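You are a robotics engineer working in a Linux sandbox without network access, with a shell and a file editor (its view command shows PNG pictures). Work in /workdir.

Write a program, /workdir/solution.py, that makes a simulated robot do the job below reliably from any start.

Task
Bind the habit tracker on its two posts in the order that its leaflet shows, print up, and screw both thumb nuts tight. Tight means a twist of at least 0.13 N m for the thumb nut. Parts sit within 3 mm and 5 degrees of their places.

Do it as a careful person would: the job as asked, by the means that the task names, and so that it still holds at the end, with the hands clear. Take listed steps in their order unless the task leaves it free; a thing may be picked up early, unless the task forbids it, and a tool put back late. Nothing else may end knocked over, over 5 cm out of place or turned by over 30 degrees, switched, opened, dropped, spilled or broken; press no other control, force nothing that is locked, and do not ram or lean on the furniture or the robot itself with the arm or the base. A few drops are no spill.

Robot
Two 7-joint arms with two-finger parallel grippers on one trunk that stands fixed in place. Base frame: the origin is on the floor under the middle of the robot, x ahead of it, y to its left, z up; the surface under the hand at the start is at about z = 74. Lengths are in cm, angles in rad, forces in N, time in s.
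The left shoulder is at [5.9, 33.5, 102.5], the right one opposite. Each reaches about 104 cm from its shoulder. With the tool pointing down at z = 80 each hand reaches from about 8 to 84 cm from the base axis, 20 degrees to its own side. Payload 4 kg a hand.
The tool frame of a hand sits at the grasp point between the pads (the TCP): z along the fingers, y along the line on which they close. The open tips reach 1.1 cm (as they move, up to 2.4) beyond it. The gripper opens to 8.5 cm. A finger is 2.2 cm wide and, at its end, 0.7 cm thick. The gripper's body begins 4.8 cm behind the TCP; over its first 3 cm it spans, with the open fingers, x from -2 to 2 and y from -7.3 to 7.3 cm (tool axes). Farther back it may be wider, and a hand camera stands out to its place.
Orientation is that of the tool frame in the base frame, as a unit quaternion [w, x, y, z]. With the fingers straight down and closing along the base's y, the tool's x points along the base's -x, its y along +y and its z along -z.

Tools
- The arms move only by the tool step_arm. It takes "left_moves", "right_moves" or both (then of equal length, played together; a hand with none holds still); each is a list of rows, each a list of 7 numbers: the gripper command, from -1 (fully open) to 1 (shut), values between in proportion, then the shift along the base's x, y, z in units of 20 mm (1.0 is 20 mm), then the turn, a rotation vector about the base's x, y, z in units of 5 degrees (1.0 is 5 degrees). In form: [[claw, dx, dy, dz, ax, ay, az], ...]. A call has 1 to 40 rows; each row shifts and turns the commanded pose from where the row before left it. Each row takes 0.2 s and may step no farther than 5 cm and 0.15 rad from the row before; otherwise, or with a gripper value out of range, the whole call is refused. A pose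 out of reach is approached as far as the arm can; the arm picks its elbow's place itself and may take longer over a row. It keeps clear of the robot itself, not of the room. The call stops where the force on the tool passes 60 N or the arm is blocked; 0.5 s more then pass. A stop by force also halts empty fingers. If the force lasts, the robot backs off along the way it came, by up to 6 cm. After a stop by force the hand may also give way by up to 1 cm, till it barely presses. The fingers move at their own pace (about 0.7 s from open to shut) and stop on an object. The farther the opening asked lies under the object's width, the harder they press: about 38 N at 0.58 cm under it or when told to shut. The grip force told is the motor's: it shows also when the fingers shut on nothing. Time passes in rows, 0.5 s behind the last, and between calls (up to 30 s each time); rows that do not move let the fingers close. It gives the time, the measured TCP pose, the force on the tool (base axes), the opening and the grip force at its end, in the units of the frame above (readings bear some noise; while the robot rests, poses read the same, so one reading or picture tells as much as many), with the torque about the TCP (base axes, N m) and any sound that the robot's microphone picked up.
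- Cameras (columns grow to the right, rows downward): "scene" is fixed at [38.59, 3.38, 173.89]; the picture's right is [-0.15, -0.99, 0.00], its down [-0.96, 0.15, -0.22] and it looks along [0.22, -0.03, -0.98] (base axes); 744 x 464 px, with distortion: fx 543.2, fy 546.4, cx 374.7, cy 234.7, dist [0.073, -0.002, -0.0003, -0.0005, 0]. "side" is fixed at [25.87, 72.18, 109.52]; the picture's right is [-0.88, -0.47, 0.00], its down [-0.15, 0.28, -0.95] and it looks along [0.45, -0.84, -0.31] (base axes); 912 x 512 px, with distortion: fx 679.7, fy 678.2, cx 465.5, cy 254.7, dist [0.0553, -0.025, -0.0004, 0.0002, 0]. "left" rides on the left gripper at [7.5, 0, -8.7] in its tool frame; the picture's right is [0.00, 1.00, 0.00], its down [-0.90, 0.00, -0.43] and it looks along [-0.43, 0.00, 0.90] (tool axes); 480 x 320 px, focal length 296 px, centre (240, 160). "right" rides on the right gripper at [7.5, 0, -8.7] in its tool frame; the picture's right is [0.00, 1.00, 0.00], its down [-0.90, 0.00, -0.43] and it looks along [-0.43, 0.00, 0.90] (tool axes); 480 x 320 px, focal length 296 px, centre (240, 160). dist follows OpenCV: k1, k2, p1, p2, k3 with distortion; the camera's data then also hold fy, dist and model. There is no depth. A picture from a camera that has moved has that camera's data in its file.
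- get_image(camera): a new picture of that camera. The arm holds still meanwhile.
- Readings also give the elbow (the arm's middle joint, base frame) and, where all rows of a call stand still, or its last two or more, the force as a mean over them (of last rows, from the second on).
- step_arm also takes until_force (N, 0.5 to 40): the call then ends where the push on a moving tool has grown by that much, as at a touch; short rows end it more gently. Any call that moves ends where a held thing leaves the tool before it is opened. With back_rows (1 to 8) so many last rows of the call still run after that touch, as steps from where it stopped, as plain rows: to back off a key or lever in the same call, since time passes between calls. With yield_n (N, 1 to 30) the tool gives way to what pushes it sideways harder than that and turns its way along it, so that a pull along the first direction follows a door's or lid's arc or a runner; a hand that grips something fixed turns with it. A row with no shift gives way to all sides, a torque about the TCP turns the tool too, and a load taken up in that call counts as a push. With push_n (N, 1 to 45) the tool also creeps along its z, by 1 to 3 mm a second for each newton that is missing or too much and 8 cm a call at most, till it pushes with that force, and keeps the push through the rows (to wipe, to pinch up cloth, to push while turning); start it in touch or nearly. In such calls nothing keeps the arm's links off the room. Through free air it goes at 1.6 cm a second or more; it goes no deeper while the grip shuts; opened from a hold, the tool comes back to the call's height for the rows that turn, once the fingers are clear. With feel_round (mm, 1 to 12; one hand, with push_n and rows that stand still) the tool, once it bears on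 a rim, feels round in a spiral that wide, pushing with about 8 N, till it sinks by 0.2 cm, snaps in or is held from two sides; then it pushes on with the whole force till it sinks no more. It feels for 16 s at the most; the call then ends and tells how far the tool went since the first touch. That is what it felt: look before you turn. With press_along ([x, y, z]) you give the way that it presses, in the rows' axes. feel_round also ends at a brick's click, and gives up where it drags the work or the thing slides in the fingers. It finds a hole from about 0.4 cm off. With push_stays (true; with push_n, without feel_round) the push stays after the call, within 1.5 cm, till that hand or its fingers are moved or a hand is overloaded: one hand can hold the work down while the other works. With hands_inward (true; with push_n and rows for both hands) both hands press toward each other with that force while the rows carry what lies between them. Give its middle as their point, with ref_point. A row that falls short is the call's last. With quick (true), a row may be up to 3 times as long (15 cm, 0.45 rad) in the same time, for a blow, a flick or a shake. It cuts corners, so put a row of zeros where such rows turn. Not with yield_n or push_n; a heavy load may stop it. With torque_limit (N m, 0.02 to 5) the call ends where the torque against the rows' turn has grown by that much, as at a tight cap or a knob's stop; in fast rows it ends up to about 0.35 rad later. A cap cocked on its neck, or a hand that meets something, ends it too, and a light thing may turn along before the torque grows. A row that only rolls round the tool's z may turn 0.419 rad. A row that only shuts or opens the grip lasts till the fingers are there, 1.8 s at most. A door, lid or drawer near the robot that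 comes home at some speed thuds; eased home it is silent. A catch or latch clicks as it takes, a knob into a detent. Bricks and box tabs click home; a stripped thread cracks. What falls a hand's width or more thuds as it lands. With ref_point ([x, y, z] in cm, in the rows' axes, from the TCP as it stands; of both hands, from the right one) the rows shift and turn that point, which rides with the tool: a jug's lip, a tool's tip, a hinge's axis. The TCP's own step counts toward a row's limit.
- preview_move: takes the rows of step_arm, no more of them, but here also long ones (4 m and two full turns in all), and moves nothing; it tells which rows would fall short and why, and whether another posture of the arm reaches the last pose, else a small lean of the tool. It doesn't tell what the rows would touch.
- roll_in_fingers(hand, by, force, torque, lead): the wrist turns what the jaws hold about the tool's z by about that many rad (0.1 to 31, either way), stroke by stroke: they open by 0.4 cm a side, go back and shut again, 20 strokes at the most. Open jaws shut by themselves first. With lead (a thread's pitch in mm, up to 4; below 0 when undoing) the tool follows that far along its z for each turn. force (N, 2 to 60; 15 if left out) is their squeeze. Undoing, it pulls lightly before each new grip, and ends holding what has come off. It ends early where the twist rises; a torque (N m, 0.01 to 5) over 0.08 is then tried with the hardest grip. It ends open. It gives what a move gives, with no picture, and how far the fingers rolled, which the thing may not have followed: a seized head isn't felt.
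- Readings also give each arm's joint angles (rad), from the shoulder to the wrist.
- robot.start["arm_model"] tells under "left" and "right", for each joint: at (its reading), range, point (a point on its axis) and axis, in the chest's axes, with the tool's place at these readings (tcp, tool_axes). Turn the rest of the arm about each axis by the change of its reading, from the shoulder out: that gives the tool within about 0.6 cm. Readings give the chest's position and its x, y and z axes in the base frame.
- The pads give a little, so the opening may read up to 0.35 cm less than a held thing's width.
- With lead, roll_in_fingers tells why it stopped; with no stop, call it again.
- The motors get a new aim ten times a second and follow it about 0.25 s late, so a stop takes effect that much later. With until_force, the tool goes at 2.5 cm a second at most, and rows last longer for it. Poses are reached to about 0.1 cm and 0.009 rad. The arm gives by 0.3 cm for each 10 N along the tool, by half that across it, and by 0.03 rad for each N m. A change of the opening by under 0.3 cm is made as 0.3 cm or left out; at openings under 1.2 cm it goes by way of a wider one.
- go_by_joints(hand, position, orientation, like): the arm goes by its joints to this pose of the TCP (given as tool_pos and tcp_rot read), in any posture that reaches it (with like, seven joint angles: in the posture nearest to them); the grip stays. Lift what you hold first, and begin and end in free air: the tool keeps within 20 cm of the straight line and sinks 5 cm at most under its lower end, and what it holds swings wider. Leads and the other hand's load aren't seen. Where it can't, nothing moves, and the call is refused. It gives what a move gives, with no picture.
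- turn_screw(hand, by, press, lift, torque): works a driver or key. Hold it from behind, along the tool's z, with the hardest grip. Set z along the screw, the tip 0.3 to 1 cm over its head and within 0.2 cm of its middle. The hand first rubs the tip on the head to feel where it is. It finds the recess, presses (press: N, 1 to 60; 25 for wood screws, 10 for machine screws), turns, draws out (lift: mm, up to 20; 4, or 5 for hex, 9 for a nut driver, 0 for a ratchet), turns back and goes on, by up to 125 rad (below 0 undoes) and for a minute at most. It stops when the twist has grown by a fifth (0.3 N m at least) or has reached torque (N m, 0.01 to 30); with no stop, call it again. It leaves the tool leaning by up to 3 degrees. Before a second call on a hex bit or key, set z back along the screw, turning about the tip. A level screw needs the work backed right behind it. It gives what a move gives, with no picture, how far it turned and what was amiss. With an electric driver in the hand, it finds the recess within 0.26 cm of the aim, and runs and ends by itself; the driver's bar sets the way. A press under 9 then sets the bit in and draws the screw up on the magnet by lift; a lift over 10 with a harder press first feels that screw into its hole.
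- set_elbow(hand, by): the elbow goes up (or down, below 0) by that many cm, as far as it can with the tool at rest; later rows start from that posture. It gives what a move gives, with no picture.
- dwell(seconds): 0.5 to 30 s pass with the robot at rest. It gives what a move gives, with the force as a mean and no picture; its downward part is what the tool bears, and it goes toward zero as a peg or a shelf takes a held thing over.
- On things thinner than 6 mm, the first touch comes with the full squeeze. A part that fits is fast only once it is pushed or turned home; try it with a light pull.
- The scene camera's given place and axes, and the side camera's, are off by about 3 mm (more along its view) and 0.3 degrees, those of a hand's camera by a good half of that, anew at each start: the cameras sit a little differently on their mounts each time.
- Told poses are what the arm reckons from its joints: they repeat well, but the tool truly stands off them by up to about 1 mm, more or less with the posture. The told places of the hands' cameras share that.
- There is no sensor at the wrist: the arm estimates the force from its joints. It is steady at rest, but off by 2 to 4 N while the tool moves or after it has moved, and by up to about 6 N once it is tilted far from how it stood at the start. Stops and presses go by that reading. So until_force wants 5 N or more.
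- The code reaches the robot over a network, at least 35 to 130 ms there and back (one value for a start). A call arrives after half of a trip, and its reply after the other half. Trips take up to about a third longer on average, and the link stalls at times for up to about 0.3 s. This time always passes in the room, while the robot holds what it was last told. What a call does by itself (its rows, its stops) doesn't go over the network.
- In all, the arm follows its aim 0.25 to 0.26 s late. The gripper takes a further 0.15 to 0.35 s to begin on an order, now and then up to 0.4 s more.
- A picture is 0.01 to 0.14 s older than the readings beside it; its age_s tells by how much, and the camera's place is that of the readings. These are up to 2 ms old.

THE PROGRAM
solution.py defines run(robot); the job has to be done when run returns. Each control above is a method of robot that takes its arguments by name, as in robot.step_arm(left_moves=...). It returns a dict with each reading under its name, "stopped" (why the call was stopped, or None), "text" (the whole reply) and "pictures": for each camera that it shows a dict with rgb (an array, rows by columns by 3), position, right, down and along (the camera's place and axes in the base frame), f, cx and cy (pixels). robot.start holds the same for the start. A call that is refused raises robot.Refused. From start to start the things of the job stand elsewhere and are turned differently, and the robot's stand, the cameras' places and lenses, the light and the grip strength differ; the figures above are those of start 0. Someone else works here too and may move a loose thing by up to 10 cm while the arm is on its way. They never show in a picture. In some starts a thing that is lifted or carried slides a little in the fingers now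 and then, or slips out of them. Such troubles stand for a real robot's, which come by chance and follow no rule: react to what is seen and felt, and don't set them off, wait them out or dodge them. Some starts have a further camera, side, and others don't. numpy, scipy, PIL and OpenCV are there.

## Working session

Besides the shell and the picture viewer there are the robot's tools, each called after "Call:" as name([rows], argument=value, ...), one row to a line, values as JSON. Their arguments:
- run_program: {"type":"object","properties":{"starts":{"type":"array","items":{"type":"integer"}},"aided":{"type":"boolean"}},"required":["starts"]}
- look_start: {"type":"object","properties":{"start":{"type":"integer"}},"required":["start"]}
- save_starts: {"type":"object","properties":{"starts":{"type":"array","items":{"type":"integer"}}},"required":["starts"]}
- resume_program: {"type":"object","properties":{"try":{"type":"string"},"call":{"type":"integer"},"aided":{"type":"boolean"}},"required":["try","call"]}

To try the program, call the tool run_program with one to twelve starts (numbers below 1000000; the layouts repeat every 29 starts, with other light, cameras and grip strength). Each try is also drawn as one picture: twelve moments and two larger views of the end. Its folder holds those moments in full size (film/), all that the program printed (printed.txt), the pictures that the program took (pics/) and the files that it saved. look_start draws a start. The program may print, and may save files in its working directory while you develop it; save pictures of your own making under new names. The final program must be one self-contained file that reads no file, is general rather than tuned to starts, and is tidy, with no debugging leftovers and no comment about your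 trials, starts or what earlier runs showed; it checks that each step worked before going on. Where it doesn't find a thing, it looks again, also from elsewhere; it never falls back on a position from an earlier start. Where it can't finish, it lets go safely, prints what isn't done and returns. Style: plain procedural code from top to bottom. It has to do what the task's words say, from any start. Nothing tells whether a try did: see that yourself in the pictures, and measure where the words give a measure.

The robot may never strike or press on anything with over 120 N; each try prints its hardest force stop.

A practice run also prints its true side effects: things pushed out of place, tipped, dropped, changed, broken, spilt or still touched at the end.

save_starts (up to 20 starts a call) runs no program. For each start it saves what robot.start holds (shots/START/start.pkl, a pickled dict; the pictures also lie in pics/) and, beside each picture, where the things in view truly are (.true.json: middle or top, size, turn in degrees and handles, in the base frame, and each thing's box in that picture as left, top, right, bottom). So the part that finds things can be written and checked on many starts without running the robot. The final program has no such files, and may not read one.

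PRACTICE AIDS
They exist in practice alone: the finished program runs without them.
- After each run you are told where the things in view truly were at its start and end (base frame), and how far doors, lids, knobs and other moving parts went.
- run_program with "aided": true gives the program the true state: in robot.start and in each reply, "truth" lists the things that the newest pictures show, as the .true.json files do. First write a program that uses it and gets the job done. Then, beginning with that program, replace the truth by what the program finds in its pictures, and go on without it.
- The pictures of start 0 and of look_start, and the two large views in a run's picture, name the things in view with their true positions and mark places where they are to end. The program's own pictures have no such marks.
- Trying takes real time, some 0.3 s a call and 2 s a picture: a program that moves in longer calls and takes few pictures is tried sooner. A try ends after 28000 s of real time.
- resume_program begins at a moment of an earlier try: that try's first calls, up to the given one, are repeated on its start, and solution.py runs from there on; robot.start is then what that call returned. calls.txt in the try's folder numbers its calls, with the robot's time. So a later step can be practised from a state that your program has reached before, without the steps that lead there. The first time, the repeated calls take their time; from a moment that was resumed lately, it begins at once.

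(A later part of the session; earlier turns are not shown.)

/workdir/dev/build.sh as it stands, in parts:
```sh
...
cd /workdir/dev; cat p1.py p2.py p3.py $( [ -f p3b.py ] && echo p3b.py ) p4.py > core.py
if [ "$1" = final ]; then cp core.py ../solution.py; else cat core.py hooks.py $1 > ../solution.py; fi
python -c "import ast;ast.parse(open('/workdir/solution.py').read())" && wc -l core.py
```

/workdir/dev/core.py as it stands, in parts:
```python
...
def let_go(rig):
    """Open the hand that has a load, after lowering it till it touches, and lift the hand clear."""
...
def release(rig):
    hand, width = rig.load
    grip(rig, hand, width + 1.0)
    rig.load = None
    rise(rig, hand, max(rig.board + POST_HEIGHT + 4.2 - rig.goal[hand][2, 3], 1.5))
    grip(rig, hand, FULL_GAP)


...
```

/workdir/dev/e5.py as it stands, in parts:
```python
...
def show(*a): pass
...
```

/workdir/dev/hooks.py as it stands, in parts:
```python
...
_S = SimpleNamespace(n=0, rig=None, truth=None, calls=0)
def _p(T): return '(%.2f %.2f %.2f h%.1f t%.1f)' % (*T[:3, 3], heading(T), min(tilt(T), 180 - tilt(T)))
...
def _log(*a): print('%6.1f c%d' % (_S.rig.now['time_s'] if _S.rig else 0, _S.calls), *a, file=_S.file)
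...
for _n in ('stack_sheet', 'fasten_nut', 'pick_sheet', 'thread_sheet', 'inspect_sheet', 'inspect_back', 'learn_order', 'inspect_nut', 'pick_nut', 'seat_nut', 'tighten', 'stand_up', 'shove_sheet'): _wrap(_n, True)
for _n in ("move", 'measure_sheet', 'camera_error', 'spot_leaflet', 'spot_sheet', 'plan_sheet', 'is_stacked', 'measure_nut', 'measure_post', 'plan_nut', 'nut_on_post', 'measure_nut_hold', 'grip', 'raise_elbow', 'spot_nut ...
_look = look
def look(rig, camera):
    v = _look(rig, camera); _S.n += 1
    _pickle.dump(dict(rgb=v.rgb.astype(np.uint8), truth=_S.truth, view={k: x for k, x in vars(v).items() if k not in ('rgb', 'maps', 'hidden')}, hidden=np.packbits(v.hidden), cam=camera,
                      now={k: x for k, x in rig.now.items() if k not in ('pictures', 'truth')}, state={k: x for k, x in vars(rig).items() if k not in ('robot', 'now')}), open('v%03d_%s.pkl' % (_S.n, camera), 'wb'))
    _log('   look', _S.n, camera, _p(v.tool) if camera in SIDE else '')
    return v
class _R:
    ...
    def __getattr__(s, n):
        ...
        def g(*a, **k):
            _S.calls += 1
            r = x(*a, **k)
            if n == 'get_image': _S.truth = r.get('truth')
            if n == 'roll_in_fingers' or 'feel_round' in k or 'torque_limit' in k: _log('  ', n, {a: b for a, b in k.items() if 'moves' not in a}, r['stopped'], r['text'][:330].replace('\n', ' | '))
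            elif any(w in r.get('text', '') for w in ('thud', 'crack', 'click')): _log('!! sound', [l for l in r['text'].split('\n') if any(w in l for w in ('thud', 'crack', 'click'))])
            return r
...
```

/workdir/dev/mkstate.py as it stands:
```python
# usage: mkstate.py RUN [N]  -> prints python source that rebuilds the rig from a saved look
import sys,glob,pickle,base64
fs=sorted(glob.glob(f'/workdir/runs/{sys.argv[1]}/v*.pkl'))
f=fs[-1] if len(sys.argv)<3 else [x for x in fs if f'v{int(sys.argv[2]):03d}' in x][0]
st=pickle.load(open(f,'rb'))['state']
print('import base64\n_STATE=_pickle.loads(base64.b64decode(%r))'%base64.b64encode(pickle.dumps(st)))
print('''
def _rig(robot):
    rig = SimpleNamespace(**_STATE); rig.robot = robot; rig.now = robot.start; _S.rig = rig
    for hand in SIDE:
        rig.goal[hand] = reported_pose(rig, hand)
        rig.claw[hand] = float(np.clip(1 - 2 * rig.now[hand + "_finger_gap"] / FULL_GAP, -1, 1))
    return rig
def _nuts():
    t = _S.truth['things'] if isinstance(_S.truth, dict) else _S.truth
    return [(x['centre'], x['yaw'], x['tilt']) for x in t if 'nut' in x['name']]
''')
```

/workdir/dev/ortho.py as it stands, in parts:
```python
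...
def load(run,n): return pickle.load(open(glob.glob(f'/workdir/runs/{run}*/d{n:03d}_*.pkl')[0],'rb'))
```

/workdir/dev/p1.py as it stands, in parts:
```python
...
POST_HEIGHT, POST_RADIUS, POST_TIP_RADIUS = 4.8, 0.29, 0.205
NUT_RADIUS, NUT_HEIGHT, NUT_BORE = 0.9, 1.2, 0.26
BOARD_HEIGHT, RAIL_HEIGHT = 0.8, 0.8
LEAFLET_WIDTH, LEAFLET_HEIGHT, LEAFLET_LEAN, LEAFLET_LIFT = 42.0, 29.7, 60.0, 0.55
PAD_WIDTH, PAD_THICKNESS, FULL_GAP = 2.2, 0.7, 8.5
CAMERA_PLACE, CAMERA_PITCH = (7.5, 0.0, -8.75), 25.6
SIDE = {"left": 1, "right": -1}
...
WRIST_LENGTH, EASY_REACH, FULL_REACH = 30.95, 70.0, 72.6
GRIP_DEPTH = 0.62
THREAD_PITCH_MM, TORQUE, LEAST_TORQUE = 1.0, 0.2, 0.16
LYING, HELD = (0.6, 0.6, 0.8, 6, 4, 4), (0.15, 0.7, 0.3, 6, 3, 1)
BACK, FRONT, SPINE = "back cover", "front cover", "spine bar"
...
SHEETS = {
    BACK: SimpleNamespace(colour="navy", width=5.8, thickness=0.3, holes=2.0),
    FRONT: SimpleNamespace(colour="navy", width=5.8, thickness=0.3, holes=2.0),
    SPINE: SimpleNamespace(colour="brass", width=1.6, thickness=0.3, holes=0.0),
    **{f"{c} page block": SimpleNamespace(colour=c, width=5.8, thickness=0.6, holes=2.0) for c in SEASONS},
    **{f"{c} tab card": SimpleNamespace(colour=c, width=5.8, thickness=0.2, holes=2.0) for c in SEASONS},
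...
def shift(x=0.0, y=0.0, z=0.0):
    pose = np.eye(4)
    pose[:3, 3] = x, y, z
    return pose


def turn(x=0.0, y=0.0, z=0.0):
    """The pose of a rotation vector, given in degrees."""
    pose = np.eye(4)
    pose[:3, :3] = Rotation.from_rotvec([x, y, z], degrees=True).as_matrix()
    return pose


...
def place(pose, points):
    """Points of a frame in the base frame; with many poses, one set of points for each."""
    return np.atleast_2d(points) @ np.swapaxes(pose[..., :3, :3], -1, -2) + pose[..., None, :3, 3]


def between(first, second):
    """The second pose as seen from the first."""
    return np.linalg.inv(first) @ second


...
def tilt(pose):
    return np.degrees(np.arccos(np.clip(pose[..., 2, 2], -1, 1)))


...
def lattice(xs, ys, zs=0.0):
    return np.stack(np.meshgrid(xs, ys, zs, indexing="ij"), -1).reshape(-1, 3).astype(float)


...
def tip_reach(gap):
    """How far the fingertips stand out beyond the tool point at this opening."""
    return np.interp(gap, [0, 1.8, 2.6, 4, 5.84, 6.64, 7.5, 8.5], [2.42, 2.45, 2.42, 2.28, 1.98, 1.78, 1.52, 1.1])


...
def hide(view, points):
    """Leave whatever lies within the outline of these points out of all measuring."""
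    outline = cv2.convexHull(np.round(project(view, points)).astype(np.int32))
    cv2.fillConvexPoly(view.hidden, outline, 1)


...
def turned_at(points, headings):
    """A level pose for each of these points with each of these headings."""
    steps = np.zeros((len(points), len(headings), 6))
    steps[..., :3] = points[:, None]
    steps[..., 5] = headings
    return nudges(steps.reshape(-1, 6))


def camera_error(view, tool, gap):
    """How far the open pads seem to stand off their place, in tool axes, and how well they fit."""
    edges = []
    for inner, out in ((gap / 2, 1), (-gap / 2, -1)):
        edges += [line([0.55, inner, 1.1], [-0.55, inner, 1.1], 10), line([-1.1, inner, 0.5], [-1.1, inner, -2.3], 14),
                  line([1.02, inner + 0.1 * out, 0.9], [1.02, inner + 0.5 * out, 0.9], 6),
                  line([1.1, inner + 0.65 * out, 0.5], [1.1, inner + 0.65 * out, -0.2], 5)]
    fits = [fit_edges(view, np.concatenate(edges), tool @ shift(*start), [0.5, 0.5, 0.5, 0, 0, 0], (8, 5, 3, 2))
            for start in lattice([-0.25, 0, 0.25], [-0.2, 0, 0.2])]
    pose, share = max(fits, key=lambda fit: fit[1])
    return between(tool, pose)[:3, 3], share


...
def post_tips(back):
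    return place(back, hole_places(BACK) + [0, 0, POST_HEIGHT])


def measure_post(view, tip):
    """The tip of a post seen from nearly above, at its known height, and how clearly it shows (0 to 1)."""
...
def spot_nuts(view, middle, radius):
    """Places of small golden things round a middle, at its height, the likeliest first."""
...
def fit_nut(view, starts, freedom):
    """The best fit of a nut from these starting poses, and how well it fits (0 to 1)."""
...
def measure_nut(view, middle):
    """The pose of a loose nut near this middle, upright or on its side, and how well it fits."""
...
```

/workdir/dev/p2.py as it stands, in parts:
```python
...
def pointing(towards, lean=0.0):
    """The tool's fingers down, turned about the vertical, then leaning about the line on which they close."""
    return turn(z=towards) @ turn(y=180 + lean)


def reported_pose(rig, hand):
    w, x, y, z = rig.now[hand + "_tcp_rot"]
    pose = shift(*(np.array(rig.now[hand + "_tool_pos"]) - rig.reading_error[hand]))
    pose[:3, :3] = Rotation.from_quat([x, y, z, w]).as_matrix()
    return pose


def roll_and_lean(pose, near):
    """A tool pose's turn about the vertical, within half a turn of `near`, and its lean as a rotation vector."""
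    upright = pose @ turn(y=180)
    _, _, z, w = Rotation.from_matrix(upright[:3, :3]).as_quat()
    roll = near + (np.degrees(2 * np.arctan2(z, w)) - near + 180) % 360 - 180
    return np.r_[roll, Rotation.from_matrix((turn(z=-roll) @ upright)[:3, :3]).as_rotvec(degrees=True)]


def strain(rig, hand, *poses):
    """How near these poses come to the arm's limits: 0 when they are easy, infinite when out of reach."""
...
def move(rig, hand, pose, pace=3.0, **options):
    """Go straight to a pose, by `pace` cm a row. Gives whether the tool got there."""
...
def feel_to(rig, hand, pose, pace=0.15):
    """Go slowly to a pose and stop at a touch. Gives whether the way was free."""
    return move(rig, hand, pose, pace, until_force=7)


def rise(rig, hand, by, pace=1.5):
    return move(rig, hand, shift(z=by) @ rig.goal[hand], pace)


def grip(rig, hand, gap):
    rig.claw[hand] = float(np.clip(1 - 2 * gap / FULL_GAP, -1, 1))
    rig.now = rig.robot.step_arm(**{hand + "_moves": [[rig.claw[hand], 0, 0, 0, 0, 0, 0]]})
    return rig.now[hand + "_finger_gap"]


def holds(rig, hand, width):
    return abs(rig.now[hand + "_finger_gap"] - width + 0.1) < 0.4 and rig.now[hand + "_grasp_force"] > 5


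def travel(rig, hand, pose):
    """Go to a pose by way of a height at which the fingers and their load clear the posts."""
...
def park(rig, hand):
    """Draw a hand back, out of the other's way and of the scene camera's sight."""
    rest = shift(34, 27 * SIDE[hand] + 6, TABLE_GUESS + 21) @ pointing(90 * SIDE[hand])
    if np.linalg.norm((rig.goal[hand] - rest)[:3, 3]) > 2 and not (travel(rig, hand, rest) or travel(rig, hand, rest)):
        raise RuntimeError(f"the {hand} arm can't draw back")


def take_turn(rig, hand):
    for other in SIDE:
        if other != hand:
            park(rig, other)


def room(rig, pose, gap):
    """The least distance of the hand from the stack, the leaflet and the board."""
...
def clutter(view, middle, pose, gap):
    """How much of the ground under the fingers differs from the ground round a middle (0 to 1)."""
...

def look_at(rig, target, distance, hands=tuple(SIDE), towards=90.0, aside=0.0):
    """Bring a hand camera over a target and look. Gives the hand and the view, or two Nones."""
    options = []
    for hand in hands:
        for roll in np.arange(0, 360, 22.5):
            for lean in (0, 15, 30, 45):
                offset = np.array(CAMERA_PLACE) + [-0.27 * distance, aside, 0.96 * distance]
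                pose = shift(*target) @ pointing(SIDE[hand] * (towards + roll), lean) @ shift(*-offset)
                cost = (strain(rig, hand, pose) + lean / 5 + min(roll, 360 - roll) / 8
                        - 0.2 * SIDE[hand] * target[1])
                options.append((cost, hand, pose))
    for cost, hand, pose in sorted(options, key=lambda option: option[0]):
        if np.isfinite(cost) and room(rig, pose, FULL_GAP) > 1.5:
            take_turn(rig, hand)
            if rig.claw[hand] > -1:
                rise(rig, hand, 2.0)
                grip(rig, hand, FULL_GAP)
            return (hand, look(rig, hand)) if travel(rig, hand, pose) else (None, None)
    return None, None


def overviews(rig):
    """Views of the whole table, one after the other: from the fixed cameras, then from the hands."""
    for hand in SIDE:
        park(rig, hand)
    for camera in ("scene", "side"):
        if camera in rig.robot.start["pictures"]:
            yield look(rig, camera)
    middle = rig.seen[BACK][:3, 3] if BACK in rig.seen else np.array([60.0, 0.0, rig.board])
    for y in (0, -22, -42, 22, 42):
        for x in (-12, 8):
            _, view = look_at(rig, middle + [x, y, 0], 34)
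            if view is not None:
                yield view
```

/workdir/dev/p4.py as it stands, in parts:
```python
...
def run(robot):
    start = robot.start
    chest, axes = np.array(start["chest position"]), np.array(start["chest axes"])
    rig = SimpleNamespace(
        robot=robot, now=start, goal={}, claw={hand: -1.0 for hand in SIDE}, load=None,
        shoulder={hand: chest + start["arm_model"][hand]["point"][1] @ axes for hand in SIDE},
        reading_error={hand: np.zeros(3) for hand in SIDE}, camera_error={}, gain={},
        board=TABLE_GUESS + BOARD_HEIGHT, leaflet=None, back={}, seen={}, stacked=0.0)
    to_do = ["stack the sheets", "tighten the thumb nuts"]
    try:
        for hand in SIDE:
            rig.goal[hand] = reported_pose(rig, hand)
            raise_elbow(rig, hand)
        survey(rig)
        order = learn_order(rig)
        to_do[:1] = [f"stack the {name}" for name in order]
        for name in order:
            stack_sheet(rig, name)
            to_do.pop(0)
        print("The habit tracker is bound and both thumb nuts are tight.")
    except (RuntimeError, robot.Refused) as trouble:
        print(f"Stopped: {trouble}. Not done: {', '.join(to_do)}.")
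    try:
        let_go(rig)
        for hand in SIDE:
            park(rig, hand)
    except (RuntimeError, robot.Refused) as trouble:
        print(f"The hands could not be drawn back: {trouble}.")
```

```bash
cd /workdir/dev
python - <<'E'
import re
s=open('p2.py').read()
old=s[s.index('def look_at('):s.index('def overviews(')]
new='''def look_at(rig, target, distance, hands=tuple(SIDE), towards=90.0, aside=0.0):
    """Bring a hand camera over a target and look. Gives the hand and the view, or two Nones.

    With `aside`, the hand stands that far toward its -y, and has room for a look from as far toward its +y.
    """
    offset = np.array(CAMERA_PLACE) + [-0.27 * distance, 0, 0.96 * distance]
    options = []
    for hand in hands:
        for roll in np.arange(0, 360, 22.5):
            for lean in (0, 15, 30, 45):
                middle = shift(*target) @ pointing(SIDE[hand] * (towards + roll), lean) @ shift(*-offset)
                poses = [middle @ shift(y=y) for y in sorted({-aside, aside})]
                cost = strain(rig, hand, *poses) + lean / 5 + min(roll, 360 - roll) / 8 - 0.2 * SIDE[hand] * target[1]
                options.append((cost, hand, poses))
    for cost, hand, poses in sorted(options, key=lambda option: option[0]):
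        if np.isfinite(cost) and min(room(rig, pose, FULL_GAP) for pose in poses) > 1.5:
            take_turn(rig, hand)
            if rig.claw[hand] > -1:
                rise(rig, hand, 2.0)
                grip(rig, hand, FULL_GAP)
            return (hand, look(rig, hand)) if travel(rig, hand, poses[0]) else (None, None)
    return None, None


'''
s=s.replace(old,new); open('p2.py','w').write(s)
s=open('p1.py').read()
s=s.replace('''def camera_error(view, tool, gap):''','''def meeting_point(views, points):
    """Where the lines of sight from these views through these points meet, and by how much they miss it."""
    sights = [(point - view.position) / np.linalg.norm(point - view.position) for view, point in zip(views, points)]
    across = [np.eye(3) - np.outer(sight, sight) for sight in sights]
    middle = np.linalg.lstsq(sum(across), sum(flat @ point for flat, point in zip(across, points)), rcond=None)[0]
    return middle, max(np.linalg.norm(flat @ (middle - point)) for flat, point in zip(across, points))


def camera_error(view, tool, gap):''')
s=s.replace("NUT_RADIUS, NUT_HEIGHT, NUT_BORE = 0.9, 1.2, 0.26\n","NUT_RADIUS, NUT_HEIGHT, NUT_BORE = 0.9, 1.2, 0.26\nTIP_OVER_SPINE, THREAD_START = 1.1, 0.42\n")
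s=s.replace("GRIP_DEPTH = 0.62\n","GRIP_DEPTH, NUT_GAP = 0.62, 2.8\n")
open('p1.py','w').write(s)
s=open('p4.py').read()
s=s.replace('''to_do = ["stack the sheets", "tighten the thumb nuts"]''','''to_do = ["stack the sheets", "tighten the first thumb nut", "tighten the second thumb nut"]''')
s=s.replace('''        print("The habit''','''        for post in (0, 1):
            fasten_nut(rig, post)
            to_do.pop(0)
        print("The habit''')
open('p4.py','w').write(s)
E
cat > p3b.py <<'E'


# ---------------------------------------------------------------- the thumb nuts

def nut_grip(towards, lean):
    """The tool's pose in an upright nut's frame when the pads hold it, clear of what it stands on."""
    slope = np.sin(np.radians(lean))
    above = 0.3 + (PAD_WIDTH / 2 - slope) * slope
    return shift(z=above - NUT_HEIGHT / 2) @ pointing(towards, lean) @ shift(slope, 0, -tip_reach(2 * NUT_RADIUS))


def inspect_nut(rig, guess, hands=tuple(SIDE), radius=4.0):
    """Measure a nut near a guess from two sides. Gives the last view and the nut's pose, or two Nones."""
    hand, view = look_at(rig, guess, 18, hands, aside=3.5)
    if view is None:
        return None, None
    for middle in (guess, *spot_nuts(view, guess, radius)[:3]):
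        pose, share = measure_nut(view, middle)
        if share > 0.7:
            break
    else:
        return None, None
    move(rig, hand, rig.goal[hand] @ shift(y=7.0))
    other = look(rig, hand)
    sight = (pose[:3, 3] - view.position) / np.linalg.norm(pose[:3, 3] - view.position)
    again, share = fit_nut(other, [shift(*depth * sight) @ pose for depth in (0, -0.7, 0.7, -1.4, 1.4)],
                           [0.4, 0.4, 0.4, 0, 0, 0] if tilt(pose) < 45 else [0.4, 0.4, 0.4, 15, 3, 0])
    again[:3, 3], miss = meeting_point([view, other], [pose[:3, 3], again[:3, 3]])
    return (other, again) if share > 0.6 and miss < 0.2 else (None, None)


def nut_guesses(rig):
    """Places where a loose nut may lie: where it was last, then whatever the overviews show."""
    if NUT in rig.seen:
        yield rig.seen.pop(NUT)[:3, 3]
    back = rig.seen[BACK]
    top = place(back, [0, 0, rig.stacked + NUT_HEIGHT / 2])[0]
    for view in overviews(rig):
        on_stack = spot_nuts(view, top, 8)[:2]
        hide(view, place(back, lattice([-3.0, 3.0], [-8.5, 7.6], [0, POST_HEIGHT + 0.2])))
        yield from spot_nuts(view, np.r_[back[:2, 3], rig.board + 0.3], 50)[:5]
        yield from on_stack


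def find_nut(rig):
    """A close view of a loose nut, and its pose."""
    empty = []
    for guess in nut_guesses(rig):
        if sum(np.linalg.norm(guess - earlier) < 2 for earlier in empty) < 2:
            view, pose = inspect_nut(rig, guess)
            if pose is not None and np.linalg.norm((post_tips(rig.seen[BACK]) - pose[:3, 3])[:, :2], axis=1).min() > 0.8:
                rig.seen[NUT] = pose
                return view, pose
            empty.append(guess)
    raise RuntimeError("no loose thumb nut was found")


def post_sight(hold):
    """Where a nut has to be, from a post's tip, for the camera to look past it and nearly straight down on the tip."""
    camera = place(hold, CAMERA_PLACE)[0, :2]
    ahead = hold[:2, 0] / np.linalg.norm(hold[:2, 0])
    return shift(*-max(camera @ ahead - 2.5, 2.5) * ahead, NUT_HEIGHT + 1.2)


def plan_delivery(rig, hand, post, lean):
    """The cost of bringing a nut to a post with this lean of the hand, and the best heading for it."""
    tip = shift(*post_tips(rig.back[hand])[post])
    options = []
    for towards in SIDE[hand] * np.arange(60, 300, 15):
        hold = nut_grip(towards, lean)
        poses = tip @ hold, shift(y=SIDE_STEP[post]) @ tip @ hold, tip @ post_sight(hold) @ hold
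        options.append((strain(rig, hand, *poses) / 2 + abs(abs(towards) - 180) / 40, towards))
    return min(options)


def pick_cost(rig, hand, tool, view, pose, tried):
    """How awkward it is to take a nut with the tool in this pose."""
    cost = strain(rig, hand, tool, shift(z=6) @ tool) / 2
    if np.isfinite(cost):
        cost += 25 * clutter(view, pose[:3, 3] - [0, 0, NUT_HEIGHT / 2], tool, NUT_GAP)
        cost += 25 * max(0.6 - room(rig, tool, NUT_GAP), 0) - 0.1 * SIDE[hand] * (pose - rig.seen[BACK])[1, 3]
        cost += abs(SIDE[hand] * roll_and_lean(tool, 163 * SIDE[hand])[0] - 150) / 100
        cost += 2 * sum(abs(tool - earlier)[:3, :3].max() < 0.3 for earlier in tried)
    return cost


def plan_nut(rig, post, view, pose, tried):
    """The best hand, its pose at an upright nut, and its hold of that nut at the post."""
    options = []
    for hand in SIDE:
        for lean in (0, 15, 25, 35):
            cost, towards = plan_delivery(rig, hand, post, lean)
            for tool in (shift(*pose[:3, 3]) @ nut_grip(angle, lean) for angle in range(0, 360, 15)):
                total = cost + lean / 8 + pick_cost(rig, hand, tool, view, pose, tried)
                options.append((total, hand, tool, nut_grip(towards, lean)))
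    cost, *plan = min(options, key=lambda option: option[0])
    if not np.isfinite(cost):
        raise RuntimeError("a thumb nut lies out of reach")
    return plan


def pick_nut(rig, hand, pose, tool):
    """Take a nut, after a last look from above it, and lift it. Gives whether it is held."""
    take_turn(rig, hand)
    if not travel(rig, hand, shift(z=6.2) @ tool):
        return False
    grip(rig, hand, NUT_GAP)
    rig.load = (hand, 2 * NUT_RADIUS)
    view = look(rig, hand)
    fresh, share = fit_nut(view, [shift(*step) @ pose for step in lattice([0, -0.3, 0.3], [0, -0.3, 0.3])],
                           [0.3, 0.3, 0.3, 0, 0, 0])
    sight = fresh[:3, 3] - view.position
    off = view.position + sight * (pose[2, 3] - view.position[2]) / sight[2] - pose[:3, 3]
    if share < 0.55 or np.linalg.norm(off) > 0.8:
        return False
    tool = shift(*off) @ tool
    if not feel_to(rig, hand, shift(z=1.5) @ tool, 0.5):
        return False
    if not feel_to(rig, hand, tool):
        if (rig.goal[hand] - tool)[2, 3] > 0.3:
            return False
        rise(rig, hand, 0.2)
    grip(rig, hand, 0.0)
    return holds(rig, hand, 2 * NUT_RADIUS) and rise(rig, hand, 2.0) and holds(rig, hand, 2 * NUT_RADIUS)


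def set_down(rig, hand, tool):
    """Carry the hand's load to over this pose and let it go there."""
    if holds(rig, hand, rig.load[1]):
        travel(rig, hand, shift(z=1.5) @ tool)
    let_go(rig)


def free_spot(rig):
    """A bare place on the board, in one of the lanes beside the stack."""
    for spot in place(rig.seen[BACK], lattice([-8, -14, -2], [-13, 13], -SHEETS[BACK].thickness)):
        _, view = look_at(rig, spot, 22)
        if view is not None and len(spot_nuts(view, spot, 3.6)) == 0:
            return spot
    raise RuntimeError("there is no free place for standing a thumb nut up")


def stand_up(rig, view, pose, tried):
    """Take a nut that lies on its side, tip it most of the way up and set it down, so that it falls on its face."""
    spot = free_spot(rig) + [0, 0, NUT_RADIUS]
    axis = np.degrees(np.arctan2(pose[1, 2], pose[0, 2]))
    options = []
    for hand in SIDE:
        for lean, tipped in ((-30, 35), (30, -35), (-15, 47), (0, 60)):
            rests = [shift(*spot) @ pointing(angle, tipped) @ shift(z=-tip_reach(2 * NUT_RADIUS)) for angle in range(0, 360, 30)]
            cost, rest = min(((strain(rig, hand, rest) + 25 * max(1.0 - room(rig, rest, NUT_GAP), 0)
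                               + abs(SIDE[hand] * roll_and_lean(rest, 163 * SIDE[hand])[0] - 150) / 30
                               + place(rest, [0, 0, -10])[0, 0] / 2 - spot[0] / 2, rest) for rest in rests), key=lambda option: option[0])
            for towards in (axis, axis + 180):
                for roll in (0, -15, 15, -28, 28):
                    tool = shift(*pose[:3, 3]) @ turn(z=towards) @ turn(x=roll) @ pointing(0, lean)
                    pads = place(tool, lattice([-1.1, 1.1], [-1.6, 1.6]))
                    depth = (NUT_RADIUS - 0.2 + pads[:, 2].min() - pose[2, 3]) / -tool[2, 2]
                    tool = tool @ shift(z=max(depth, 0.0) - tip_reach(2 * NUT_RADIUS))
                    total = cost + abs(tipped) / 10 + abs(roll) / 4 + 30 * max(-depth, 0)
                    options.append((total + pick_cost(rig, hand, tool, view, pose, tried), hand, tool, rest))
    cost, hand, tool, rest = min(options, key=lambda option: option[0])
    if not np.isfinite(cost):
        raise RuntimeError("a thumb nut lies on its side out of reach")
    tried.append(tool)
    if pick_nut(rig, hand, pose, tool):
        rig.seen[NUT] = shift(*spot)
        if travel(rig, hand, shift(z=7) @ rest):
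            set_down(rig, hand, rest)
    let_go(rig)


def measure_nut_hold(rig, hand, hold, spot):
    """Press the held nut flat on a spot of the spine bar, which squares it in the pads and tells its height.

    Gives the tool's pose in the nut's frame, or None.
    """
    standing = shift(*spot) @ shift(z=NUT_HEIGHT / 2)
    if not (move(rig, hand, shift(z=2.2) @ standing @ hold) and feel_to(rig, hand, shift(z=0.7) @ standing @ hold, 0.5)):
        return None
    if feel_to(rig, hand, shift(z=-1.0) @ standing @ hold, 0.08) or not holds(rig, hand, 2 * NUT_RADIUS):
        return None
    view = look(rig, hand)
    x, y, _ = (view.tool @ np.linalg.inv(hold))[:3, 3]
    starts = turned_at(lattice([0, -0.3, 0.3], [0, -0.3, 0.3]) + [x, y, standing[2, 3]], [0])
    pose, share = fit_nut(view, starts, [0.3, 0.3, 0, 0, 0, 0])
    return between(pose, view.tool) if share > 0.5 else None


def seat_nut(rig, hand, post, hold):
    """Carry the held nut to a post and lower it till it sits on the thread. Gives whether it does."""
    tip = post_tips(rig.back[hand])[post]
    for aim in ((0, 0), (0, 0), (0.15, 0), (-0.15, 0), (0, 0.15), (0, -0.15), (0.3, 0), (-0.3, 0)):
        if not (travel(rig, hand, shift(*tip) @ post_sight(hold) @ hold) and holds(rig, hand, 2 * NUT_RADIUS)):
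            return False
        tip, clearness = measure_post(look(rig, hand), tip)
        hold = measure_nut_hold(rig, hand, hold, tip + [0, SIDE_STEP[post], -TIP_OVER_SPINE])
        if hold is None or not rise(rig, hand, TIP_OVER_SPINE + 0.7):
            return False
        on_tip = shift(*tip) @ shift(*hold[:3, :2] @ aim * [1, 1, 0]) @ shift(z=NUT_HEIGHT / 2) @ hold
        if not move(rig, hand, shift(z=0.7) @ on_tip, 1.0):
            return False
        look(rig, hand)
        if feel_to(rig, hand, shift(z=0.25) @ on_tip):
            feel_to(rig, hand, shift(z=-THREAD_START - 0.45) @ on_tip, 0.06)
        sunk = (on_tip - rig.goal[hand])[2, 3]
        print("sunk", round(sunk, 2), rig.now[hand + "_force"], file=_S.file)
        if abs(sunk - THREAD_START) < 0.2 and holds(rig, hand, 2 * NUT_RADIUS):
            return True
        rise(rig, hand, 1.0, 0.3)
    return False


def nut_on_post(rig, hand, post, height):
    """The pose of the nut on a post, about this high over the spine bar, or None if there is none."""
    tip = post_tips(rig.back[hand])[post]
    for off in (0.0, 0.3):
        _, pose = inspect_nut(rig, tip + [0, 0, height + off - TIP_OVER_SPINE + NUT_HEIGHT / 2], [hand], 1.0)
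        if pose is not None and tilt(pose) < 45 and np.linalg.norm((pose[:3, 3] - tip)[:2]) < 0.6:
            return pose
    return None


def tighten(rig, post):
    """Screw down the nut that sits on a post till it is tight. Gives False if there is none."""
    holds_of = {hand: nut_grip(180 * SIDE[hand], 0) for hand in SIDE}
    hand = min(SIDE, key=lambda hand: np.linalg.norm(post_tips(rig.back[hand])[post] - rig.shoulder[hand]))
    down = post_tips(rig.back[hand])[post][2] - TIP_OVER_SPINE + NUT_HEIGHT / 2
    height, twisted = TIP_OVER_SPINE - THREAD_START, False
    for torque in (TORQUE, TORQUE, LEAST_TORQUE, LEAST_TORQUE, None):
        pose = nut_on_post(rig, hand, post, height)
        if pose is None:
            return False
        height = pose[2, 3] - down
        if twisted and height < 0.3:
            return True
        if torque is None:
            break
        tool = shift(*pose[:2, 3], down + np.clip(height, 0.1, TIP_OVER_SPINE - THREAD_START + 0.1)) @ holds_of[hand]
        if not travel(rig, hand, shift(z=2.0) @ tool):
            continue
        grip(rig, hand, NUT_GAP)
        look(rig, hand)
        if feel_to(rig, hand, shift(z=1.2) @ tool) and feel_to(rig, hand, tool):
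            for _ in range(3):
                rig.now = rig.robot.roll_in_fingers(hand=hand, by=31, force=20, torque=torque, lead=THREAD_PITCH_MM)
                if rig.now["stopped"] or reported_pose(rig, hand)[2, 3] < down + holds_of[hand][2, 3] - 0.1:
                    break
            twisted = "torque asked for" in (rig.now["stopped"] or "")
            rig.goal[hand] = reported_pose(rig, hand)
            height = 0.0
        rise(rig, hand, 2.5)
    raise RuntimeError("a thumb nut would not come tight")


def fasten_nut(rig, post):
    tried = []
    for _ in range(10):
        view, pose = find_nut(rig)
        if tilt(pose) > 45:
            stand_up(rig, view, pose, tried)
            continue
        hand, tool, hold = plan_nut(rig, post, view, pose, tried)
        tried.append(tool)
        if not pick_nut(rig, hand, pose, tool):
            let_go(rig)
        elif not seat_nut(rig, hand, post, hold):
            set_down(rig, hand, tool)
        else:
            del rig.seen[NUT]
            release(rig)
            if tighten(rig, post):
                return
    raise RuntimeError("a thumb nut would not go onto its post")
E
sed -i 's/^BACK, FRONT, SPINE = .*/BACK, FRONT, SPINE, NUT = "back cover", "front cover", "spine bar", "thumb nut"\nSIDE_STEP = (3.0, -3.0)/' p1.py
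cat > x2b.py <<'E'
def _test(robot):
    rig = _rig(robot)
    for post in (0, 1):
        fasten_nut(rig, post); _log('TRUTH', _nuts())
    for hand in SIDE: park(rig, hand)
E
python - <<'E'
s=open('hooks.py').read()
s=s.replace("""_log('   look', _S.n, camera, _p(v.tool) if camera in SIDE else '')""","""_log('   look', _S.n, camera, _p(v.tool) if camera in SIDE else '', [(x['centre'], x['tilt']) for x in _S.truth or [] if 'nut' in x['name']] if rig.stacked > 3.7 else '')""")
s=s.replace("r['stopped'], r['text'][:330].replace('\\n', ' | '))","r['stopped'], r.get('fingers rolled'), r.get('strokes'), r[k.get('hand', 'right') + '_tool_pos'], r[k.get('hand', 'right') + '_force'])")
s=s.replace("'grip', 'raise_elbow', 'spot_nuts')","'grip', 'raise_elbow', 'meeting_point', 'fit_nut_')")
open('hooks.py','w').write(s)
E
echo "_STATE['stacked']=3.8" >> st012.py; cat st012.py x2b.py > x2.py; ./build.sh x2.py
```

```text
1346 core.py
```

Call:
resume_program(try="012_start0", call=292, aided=true)

```text
start 0: the program ran to its end; ended at 942 s after 381 calls; force stops 0; side effects: none; picture: runs/014_start0/film.png
truly, at the start (base frame, cm): blue page block middle [67.8, 18.6, 75.9], turned -90.0 degrees; blue tab card middle [59.0, -23.8, 75.7], turned -90.0 degrees; orange page block middle [50.2, 18.6, 75.9], turned -90.0 degrees; orange tab card middle [76.6, -23.8, 75.7], turned -90.0 degrees; yellow page block middle [76.6, 18.6, 75.9], turned -90.0 degrees; yellow tab card middle [50.2, -23.8, 75.7], turned -90.0 degrees; green page block middle [59.0, 18.6, 75.9], turned -90.0 degrees; green tab card middle [67.8, -23.8, 75.7], turned -90.0 degrees; starry front cover middle [50.9, -2.4, 75.7], turned -90.0 degrees; spine bar middle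 [58.4, -2.4, 75.7], turned -90.0 degrees; thumb nut middle [74.9, -1.2, 75.4], turned 89.0 degrees; thumb nut middle [73.7, -5.9, 75.4], turned -80.0 degrees; binding project board middle [63.4, -2.4, 74.8], turned -90.0 degrees; tracker back cover middle [67.9, -2.4, 77.3], turned -90.0 degrees
truly, at the end (base frame, cm): blue page block middle [67.9, -2.4, 75.5], turned -91.0 degrees; blue tab card middle [67.8, -2.9, 75.9], turned -90.0 degrees; orange page block middle [67.9, -2.5, 76.3], turned -90.0 degrees; orange tab card middle [67.8, -2.9, 76.7], turned -91.0 degrees; yellow page block middle [67.8, -2.4, 77.1], turned -91.0 degrees; yellow tab card middle [67.7, -2.9, 77.5], turned -91.0 degrees; green page block middle [67.8, -2.4, 77.9], turned -91.0 degrees; green tab card middle [67.7, -2.9, 78.2], turned -91.0 degrees; starry front cover middle [67.7, -2.4, 78.5], turned -91.0 degrees; spine bar middle [69.6, -2.3, 78.9], turned -91.0 degrees; thumb nut middle [69.6, -7.4, 80.3], turned 5.0 degrees; thumb nut middle [73.3, -7.8, 75.4], turned -72.0 degrees; tracker back cover middle [67.8, -2.4, 77.5], turned -91.0 degrees; binding project board middle [63.4, -2.4, 74.8], turned -90.0 degrees; binding leaflet middle [94.7, 6.3, 87.3], turned -95.0 degrees
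EXCEPTION Traceback (most recent call last):
  File "solution.py", line 1401, in run
    try: globals().get('_test', _run)(_R(robot))
         ~~~~~~~~~~~~~~~~~~~~~~~~~~~~^^^^^^^^^^^
  File "solution.py", line 1421, in _test
    fasten_nut(rig, post); _log('TRUTH', _nuts())
    ~~~~~~~~~~^^^^^^^^^^^
  File "solution.py", line 1367, in g
    r = fn(*a, **k)
  File "solution.py", line 1311, in fasten_nut
    raise RuntimeError("a thumb nut would not go onto its post")
RuntimeError: a thumb nut would not go onto its post
```

```bash
cd /workdir; cut -c1-210 runs/014_start0/log.txt | head -120
```

```text
 416.4 c0 >> fasten_nut 0
 419.2 c2    look 1 right (55.90 -0.66 98.87 h89.8 t0.4) [([74.9, -1.2, 75.4], 0), ([73.7, -5.9, 75.4], 0)]
 419.2 c2 >> inspect_nut [75.0, -1.38, 75.17]
 422.6 c5    look 2 right (69.15 -2.27 82.72 h45.2 t15.0) [([74.9, -1.2, 75.4], 0), ([73.7, -5.9, 75.4], 0)]
 422.6 c5    measure_nut [75.0, -1.38, 75.17] -> [(74.75 -1.16 75.93 h0.0 t0.0) 0.87]
 424.0 c7    look 3 right (74.11 -7.15 82.72 h45.2 t15.0) [([74.9, -1.2, 75.4], 0), ([73.7, -5.9, 75.4], 0)]
 424.0 c7    meeting_point [[74.75, -1.16, 75.93] [74.92, -1.37, 75.92]] -> [[74.82, -1.26, 75.26] 0.01]
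 424.0 c7    inspect_nut -> [_ (74.82 -1.26 75.26 h0.0 t0.0)]
 424.0 c7    plan_nut 0 _ -> [right (74.44 -1.26 77.61 h-0.0 t15.0) (-0.38 -0.00 2.35 h0.0 t15.0)]
 424.0 c7 >> pick_nut right (74.82 -1.26 75.26 h0.0 t0.0) (74.44 -1.26 77.61 h-0.0 t15.0)
 428.7 c10    grip right 2.80 -> 2.81
 428.7 c11    look 4 right (74.45 -1.36 83.86 h-0.1 t14.9) [([74.9, -1.2, 75.4], 0), ([73.7, -5.9, 75.4], 0)]
 435.3 c14    grip right 0.00 -> 1.84
 437.0 c15    pick_nut -> True
 437.0 c15 >> seat_nut right 0 (-0.38 -0.00 2.35 h0.0 t15.0)
 440.4 c18    look 5 right (66.90 -7.35 84.69 h-0.1 t14.9) [([67.3, -7.3, 82.4], 0), ([73.7, -5.9, 75.4], 0)]
 440.4 c18    measure_post [69.81, -7.38, 79.88] -> [[69.86, -7.48, 79.88] 0.88]
 446.6 c21 !! move right to (69.47 -4.48 80.73 h0.0 t15.0) at (69.55 -4.49 81.72 h0.3 t15.2) stopped in row 17 (right hand): the force on the tool changed by as much as was asked; the commanded pose now lies on
 446.6 c22    look 6 right (69.55 -4.45 81.72 h0.4 t15.3) [([70.0, -4.4, 79.4], 0), ([73.7, -5.9, 75.4], 0)]
 446.6 c22    measure_nut_hold right (-0.38 -0.00 2.35 h0.0 t15.0) -> (-0.39 -0.02 2.34 h0.4 t15.3)
 449.6 c25    look 7 right (69.45 -7.49 83.49 h0.3 t15.3) [([69.9, -7.4, 81.2], 0), ([73.7, -5.9, 75.4], 0)]
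 455.6 c27 !! move right to (69.47 -7.50 81.95 h0.4 t15.3) at (69.45 -7.54 82.38 h0.4 t15.2) stopped in row 19 (right hand): the force on the tool changed by as much as was asked; the commanded pose now lies on
sunk 0.44 [1.5, -0.8, 1.2]
 455.6 c27    seat_nut -> True
 456.7 c28    grip right 2.80 -> 2.84
 459.3 c30    grip right 8.50 -> 8.48
 459.3 c30 >> tighten 0
 459.3 c30 >> inspect_nut [69.81, -7.38, 80.06] [right] 1.00
 462.2 c32    look 8 right (66.30 -12.11 87.53 h90.1 t15.0) [([69.9, -7.4, 80.1], 0), ([73.7, -5.9, 75.4], 0)]
 462.2 c32    measure_nut [69.81, -7.38, 80.06] -> [(69.74 -7.50 80.71 h-66.6 t67.6) 0.57]
 462.2 c32    measure_nut [68.81, -8.38, 80.06] -> [(69.44 -8.75 79.60 h14.5 t84.8) 0.67]
 462.2 c32    inspect_nut -> [None None]
 462.2 c32 >> inspect_nut [69.81, -7.38, 80.36] [right] 1.00
 465.3 c34    look 9 right (66.33 -12.09 87.89 h89.8 t15.1) [([69.9, -7.4, 80.1], 0), ([73.7, -5.9, 75.4], 0)]
 465.3 c34    measure_nut [69.81, -7.38, 80.36] -> [(69.60 -6.95 79.59 h3.1 t78.1) 0.57]
 465.3 c34    measure_nut [68.81, -8.38, 80.36] -> [(69.19 -8.41 82.54 h-9.2 t79.0) 0.74]
 468.8 c36    look 10 right (73.30 -12.12 87.82 h89.8 t15.1) [([69.9, -7.4, 80.1], 0), ([73.7, -5.9, 75.4], 0)]
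 468.8 c36    meeting_point [[69.19, -8.41, 82.54] [69.51, -8.62, 81.28]] -> [[69.45, -8.58, 81.05] 0.06]
 468.8 c36    inspect_nut -> [None None]
 468.8 c36    nut_on_post right 0 -> None
 468.8 c36    tighten -> False
 475.3 c39    look 11 right (55.78 -0.62 98.90 h89.7 t0.0) [([69.9, -7.4, 80.1], 0), ([73.7, -5.9, 75.4], 0)]
 475.3 c39 >> inspect_nut [74.2, -6.18, 75.17]
 478.8 c42    look 12 right (69.15 -9.24 82.85 h67.9 t14.8) [([69.9, -7.4, 80.1], 0), ([73.7, -5.9, 75.4], 0)]
 478.8 c42    measure_nut [74.2, -6.18, 75.17] -> [(73.54 -5.90 75.98 h0.0 t0.0) 0.86]
 480.2 c44    look 13 right (75.61 -11.81 82.85 h67.9 t14.8) [([69.9, -7.4, 80.1], 0), ([73.7, -5.9, 75.4], 0)]
 480.2 c44    meeting_point [[73.54, -5.9, 75.98] [73.73, -6.0, 75.92]] -> [[73.62, -5.95, 75.37] 0.01]
 480.2 c44    inspect_nut -> [_ (73.62 -5.95 75.37 h0.0 t0.0)]
 480.2 c44    plan_nut 0 _ -> [right (73.23 -5.95 77.72 h-0.0 t15.0) (-0.38 -0.00 2.35 h0.0 t15.0)]
 480.2 c44 >> pick_nut right (73.62 -5.95 75.37 h0.0 t0.0) (73.23 -5.95 77.72 h-0.0 t15.0)
 485.2 c47    grip right 2.80 -> 2.81
 485.2 c48    look 14 right (73.28 -6.06 84.02 h-0.2 t15.1) [([69.9, -7.4, 80.1], 0), ([73.7, -5.9, 75.4], 0)]
 492.0 c51    grip right 0.00 -> 1.80
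 493.7 c52    pick_nut -> True
 493.7 c52 >> seat_nut right 0 (-0.38 -0.00 2.35 h0.0 t15.0)
 496.0 c55    look 15 right (66.87 -7.34 84.55 h0.1 t15.0) [([69.9, -7.4, 80.1], 0), ([67.3, -7.2, 82.3], 0)]
 496.0 c55    measure_post [69.81, -7.38, 79.88] -> [[69.85, -7.53, 79.88] 0.83]
 503.5 c58 !! move right to (69.46 -4.53 80.73 h0.0 t15.0) at (69.50 -4.49 81.63 h-0.3 t14.9) stopped in row 19 (right hand): the force on the tool changed by as much as was asked; the commanded pose now lies o
 503.5 c59    look 16 right (69.49 -4.44 81.67 h-0.2 t15.0) [([69.9, -7.5, 80.1], 0), ([69.9, -4.4, 79.4], 0)]
 503.5 c59    measure_nut_hold right (-0.38 -0.00 2.35 h0.0 t15.0) -> (-0.34 0.07 2.29 h-0.2 t15.0)
 506.1 c62    look 17 right (69.56 -6.98 83.74 h-0.1 t15.3) [([69.9, -8.6, 80.4], 12), ([70.0, -6.9, 81.5], 1)]
 508.3 c63 !! move right to (69.51 -7.46 83.02 h-0.2 t15.0) at (69.53 -6.81 83.71 h0.1 t15.1) stopped in row 6 (right hand): the force on the tool changed by as much as was asked; the commanded pose now lies on
sunk -0.94 [0.2, 1.0, -1.2]
 510.4 c66    look 18 right (67.06 -7.95 84.71 h-0.6 t14.7) [([69.6, -7.4, 80.3], 3), ([67.5, -7.9, 82.4], 1)]
 510.4 c66    measure_post [69.85, -7.53, 79.88] -> [[69.6, -7.46, 79.88] 0.60]
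 516.1 c69 !! move right to (69.26 -4.39 80.67 h-0.2 t15.0) at (69.30 -4.36 81.83 h-0.5 t15.1) stopped in row 14 (right hand): the force on the tool changed by as much as was asked; the commanded pose now lies 
 516.1 c70    look 19 right (69.30 -4.38 81.80 h-0.4 t15.1) [([69.9, -7.5, 80.1], 1), ([69.8, -4.3, 79.6], 0)]
 516.1 c70    measure_nut_hold right (-0.34 0.07 2.29 h-0.2 t15.0) -> (-0.32 -0.05 2.42 h-0.4 t15.1)
 518.7 c72 !! move right to (69.28 -7.51 83.60 h-0.4 t15.1) at (69.24 -6.86 83.98 h-0.3 t15.3) None [0.7, 4.7, 3.5] gap 1.76 elbow [33.7, -13.72, 127.6]
 518.7 c72    seat_nut -> False
 519.7 c73 !! move right to (73.23 -5.95 83.67 h-0.0 t15.0) at (73.23 -6.54 83.19 h0.1 t14.6) None [1.2, -1.5, -0.1] gap 1.76 elbow [36.91, -13.91, 123.71]
 524.7 c74 !! move right to (73.23 -6.54 74.07 h0.1 t14.6) at (73.26 -6.56 77.67 h0.0 t14.7) stopped in row 22 (right hand): the force on the tool changed by as much as was asked; the commanded pose now lies on
 526.7 c76    grip right 2.80 -> 2.76
 530.0 c78    grip right 8.50 -> 8.53
 530.0 c78 >> inspect_nut [73.62, -5.95, 75.37]
 533.5 c79 elbow [42.6, -37.2, 122.8]
 535.1 c80 elbow [43.21, -36.98, 121.81]
 535.1 c81    look 20 right (70.12 -12.40 81.48 h89.8 t30.1) [([69.9, -7.6, 80.1], 1), ([73.7, -6.5, 75.4], 0)]
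 535.1 c81    measure_nut [73.62, -5.95, 75.37] -> [(73.62 -5.95 75.37 h0.0 t0.0) 0.00]
 535.1 c81    measure_nut [69.62, -8.15, 75.37] -> [(69.92 -8.46 74.75 h-1.6 t88.8) 0.62]
 535.1 c81    measure_nut [73.62, -6.75, 75.37] -> [(73.37 -6.87 74.83 h1.8 t88.7) 0.70]
 535.1 c81    inspect_nut -> [None None]
 539.5 c82 elbow [42.61, -36.92, 122.89]
 542.7 c83 elbow [11.5, -33.1, 144.2]
 545.5 c85    look 21 right (55.82 -0.64 98.83 h90.2 t0.1) [([69.9, -7.6, 80.1], 1), ([73.7, -6.5, 75.4], 0)]
 545.5 c85 >> inspect_nut [74.2, -6.78, 75.17]
 548.8 c88    look 22 right (69.15 -9.86 82.84 h67.3 t15.0) [([69.9, -7.6, 80.1], 1), ([73.7, -6.5, 75.4], 0)]
 548.8 c88    measure_nut [74.2, -6.78, 75.17] -> [(73.51 -6.48 76.03 h0.0 t0.0) 0.86]
 550.2 c90    look 23 right (75.66 -12.51 82.81 h67.3 t15.0) [([69.9, -7.6, 80.1], 1), ([73.7, -6.5, 75.4], 0)]
 550.2 c90    meeting_point [[73.51, -6.48, 76.03] [73.76, -6.59, 75.92]] -> [[73.62, -6.53, 75.29] 0.00]
 550.2 c90    inspect_nut -> [_ (73.62 -6.53 75.29 h0.0 t0.0)]
 550.2 c90    plan_nut 0 _ -> [right (73.23 -6.53 77.64 h-0.0 t15.0) (-0.38 -0.00 2.35 h0.0 t15.0)]
 550.2 c90 >> pick_nut right (73.62 -6.53 75.29 h0.0 t0.0) (73.23 -6.53 77.64 h-0.0 t15.0)
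 555.2 c93    grip right 2.80 -> 2.81
 555.2 c94    look 24 right (73.18 -6.66 83.88 h-0.2 t14.7) [([69.9, -7.6, 80.1], 1), ([73.7, -6.5, 75.4], 0)]
 562.2 c97    grip right 0.00 -> 1.76
 563.3 c98    pick_nut -> True
 563.3 c98 >> seat_nut right 0 (-0.38 -0.00 2.35 h0.0 t15.0)
 565.6 c101    look 25 right (66.93 -7.32 84.74 h0.2 t15.0) [([69.9, -7.6, 80.1], 1), ([67.3, -7.2, 82.4], 0)]
 565.6 c101    measure_post [69.81, -7.38, 79.88] -> [[69.89, -7.62, 79.88] 0.88]
 571.3 c104 !! move right to (69.50 -4.62 80.73 h0.0 t15.0) at (69.61 -4.56 81.90 h0.1 t14.8) stopped in row 14 (right hand): the force on the tool changed by as much as was asked; the commanded pose now lies o
 571.3 c105    look 26 right (69.60 -4.61 81.89 h0.2 t15.0) [([69.9, -7.6, 80.1], 1), ([70.0, -4.5, 79.6], 0)]
 571.3 c105    measure_nut_hold right (-0.38 -0.00 2.35 h0.0 t15.0) -> (-0.26 0.07 2.51 h0.2 t15.0)
 573.9 c108    look 27 right (69.58 -7.57 83.68 h0.1 t15.0) [([69.9, -7.6, 80.1], 1), ([70.0, -7.5, 81.3], 0)]
 577.9 c110 !! move right to (69.63 -7.55 82.12 h0.2 t15.0) at (69.75 -7.47 83.64 h0.0 t15.4) stopped in row 11 (right hand): the force on the tool changed by as much as was asked; the commanded pose now lies o
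sunk -0.65 [0.8, -1.0, 0.7]
 580.3 c113    look 28 right (67.04 -7.60 84.73 h0.2 t14.4) [([69.9, -7.6, 80.1], 1), ([67.4, -7.5, 82.4], 2)]
 580.3 c113    measure_post [69.89, -7.62, 79.88] -> [[69.93, -7.65, 79.88] 0.85]
 587.1 c116 !! move right to (69.67 -4.58 80.89 h0.2 t15.0) at (69.75 -4.55 81.81 h0.3 t15.5) stopped in row 20 (right hand): the force on the tool changed by as much as was asked; the commanded pose now lies o
 587.1 c117    look 29 right (69.74 -4.55 81.84 h0.2 t15.7) [([69.9, -7.6, 80.1], 1), ([70.1, -4.5, 79.5], 1)]
 587.1 c117    measure_nut_hold right (-0.26 0.07 2.51 h0.2 t15.0) -> (-0.33 0.06 2.46 h0.2 t15.7)
 589.9 c120    look 30 right (69.58 -7.66 83.66 h0.3 t15.1) [([69.9, -7.6, 80.1], 1), ([69.9, -7.6, 81.4], 1)]
 591.8 c121 !! move right to (69.60 -7.59 83.19 h0.2 t15.7) at (69.62 -7.62 83.63 h0.2 t15.5) stopped in row 4 (right hand): the force on the tool changed by as much as was asked; the commanded pose now lies on
sunk -0.69 [0.8, -1.1, 0.7]
 594.1 c124    look 31 right (67.02 -7.64 84.76 h0.2 t15.7) [([69.9, -7.6, 80.1], 1), ([67.4, -7.5, 82.4], 1)]
 594.1 c124    measure_post [69.93, -7.65, 79.88] -> [[69.93, -7.65, 79.88] 0.86]
 600.0 c127 !! move right to (69.60 -4.59 80.84 h0.2 t15.7) at (69.67 -4.52 81.85 h0.2 t15.6) stopped in row 16 (right hand): the force on the tool changed by as much as was asked; the commanded pose now lies o
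 600.0 c128    look 32 right (69.68 -4.53 81.85 h0.2 t15.7) [([69.9, -7.6, 80.1], 1), ([70.1, -4.4, 79.5], 1)]
 600.0 c128    measure_nut_hold right (-0.33 0.06 2.46 h0.2 t15.7) -> None
 600.0 c128    seat_nut -> False
```

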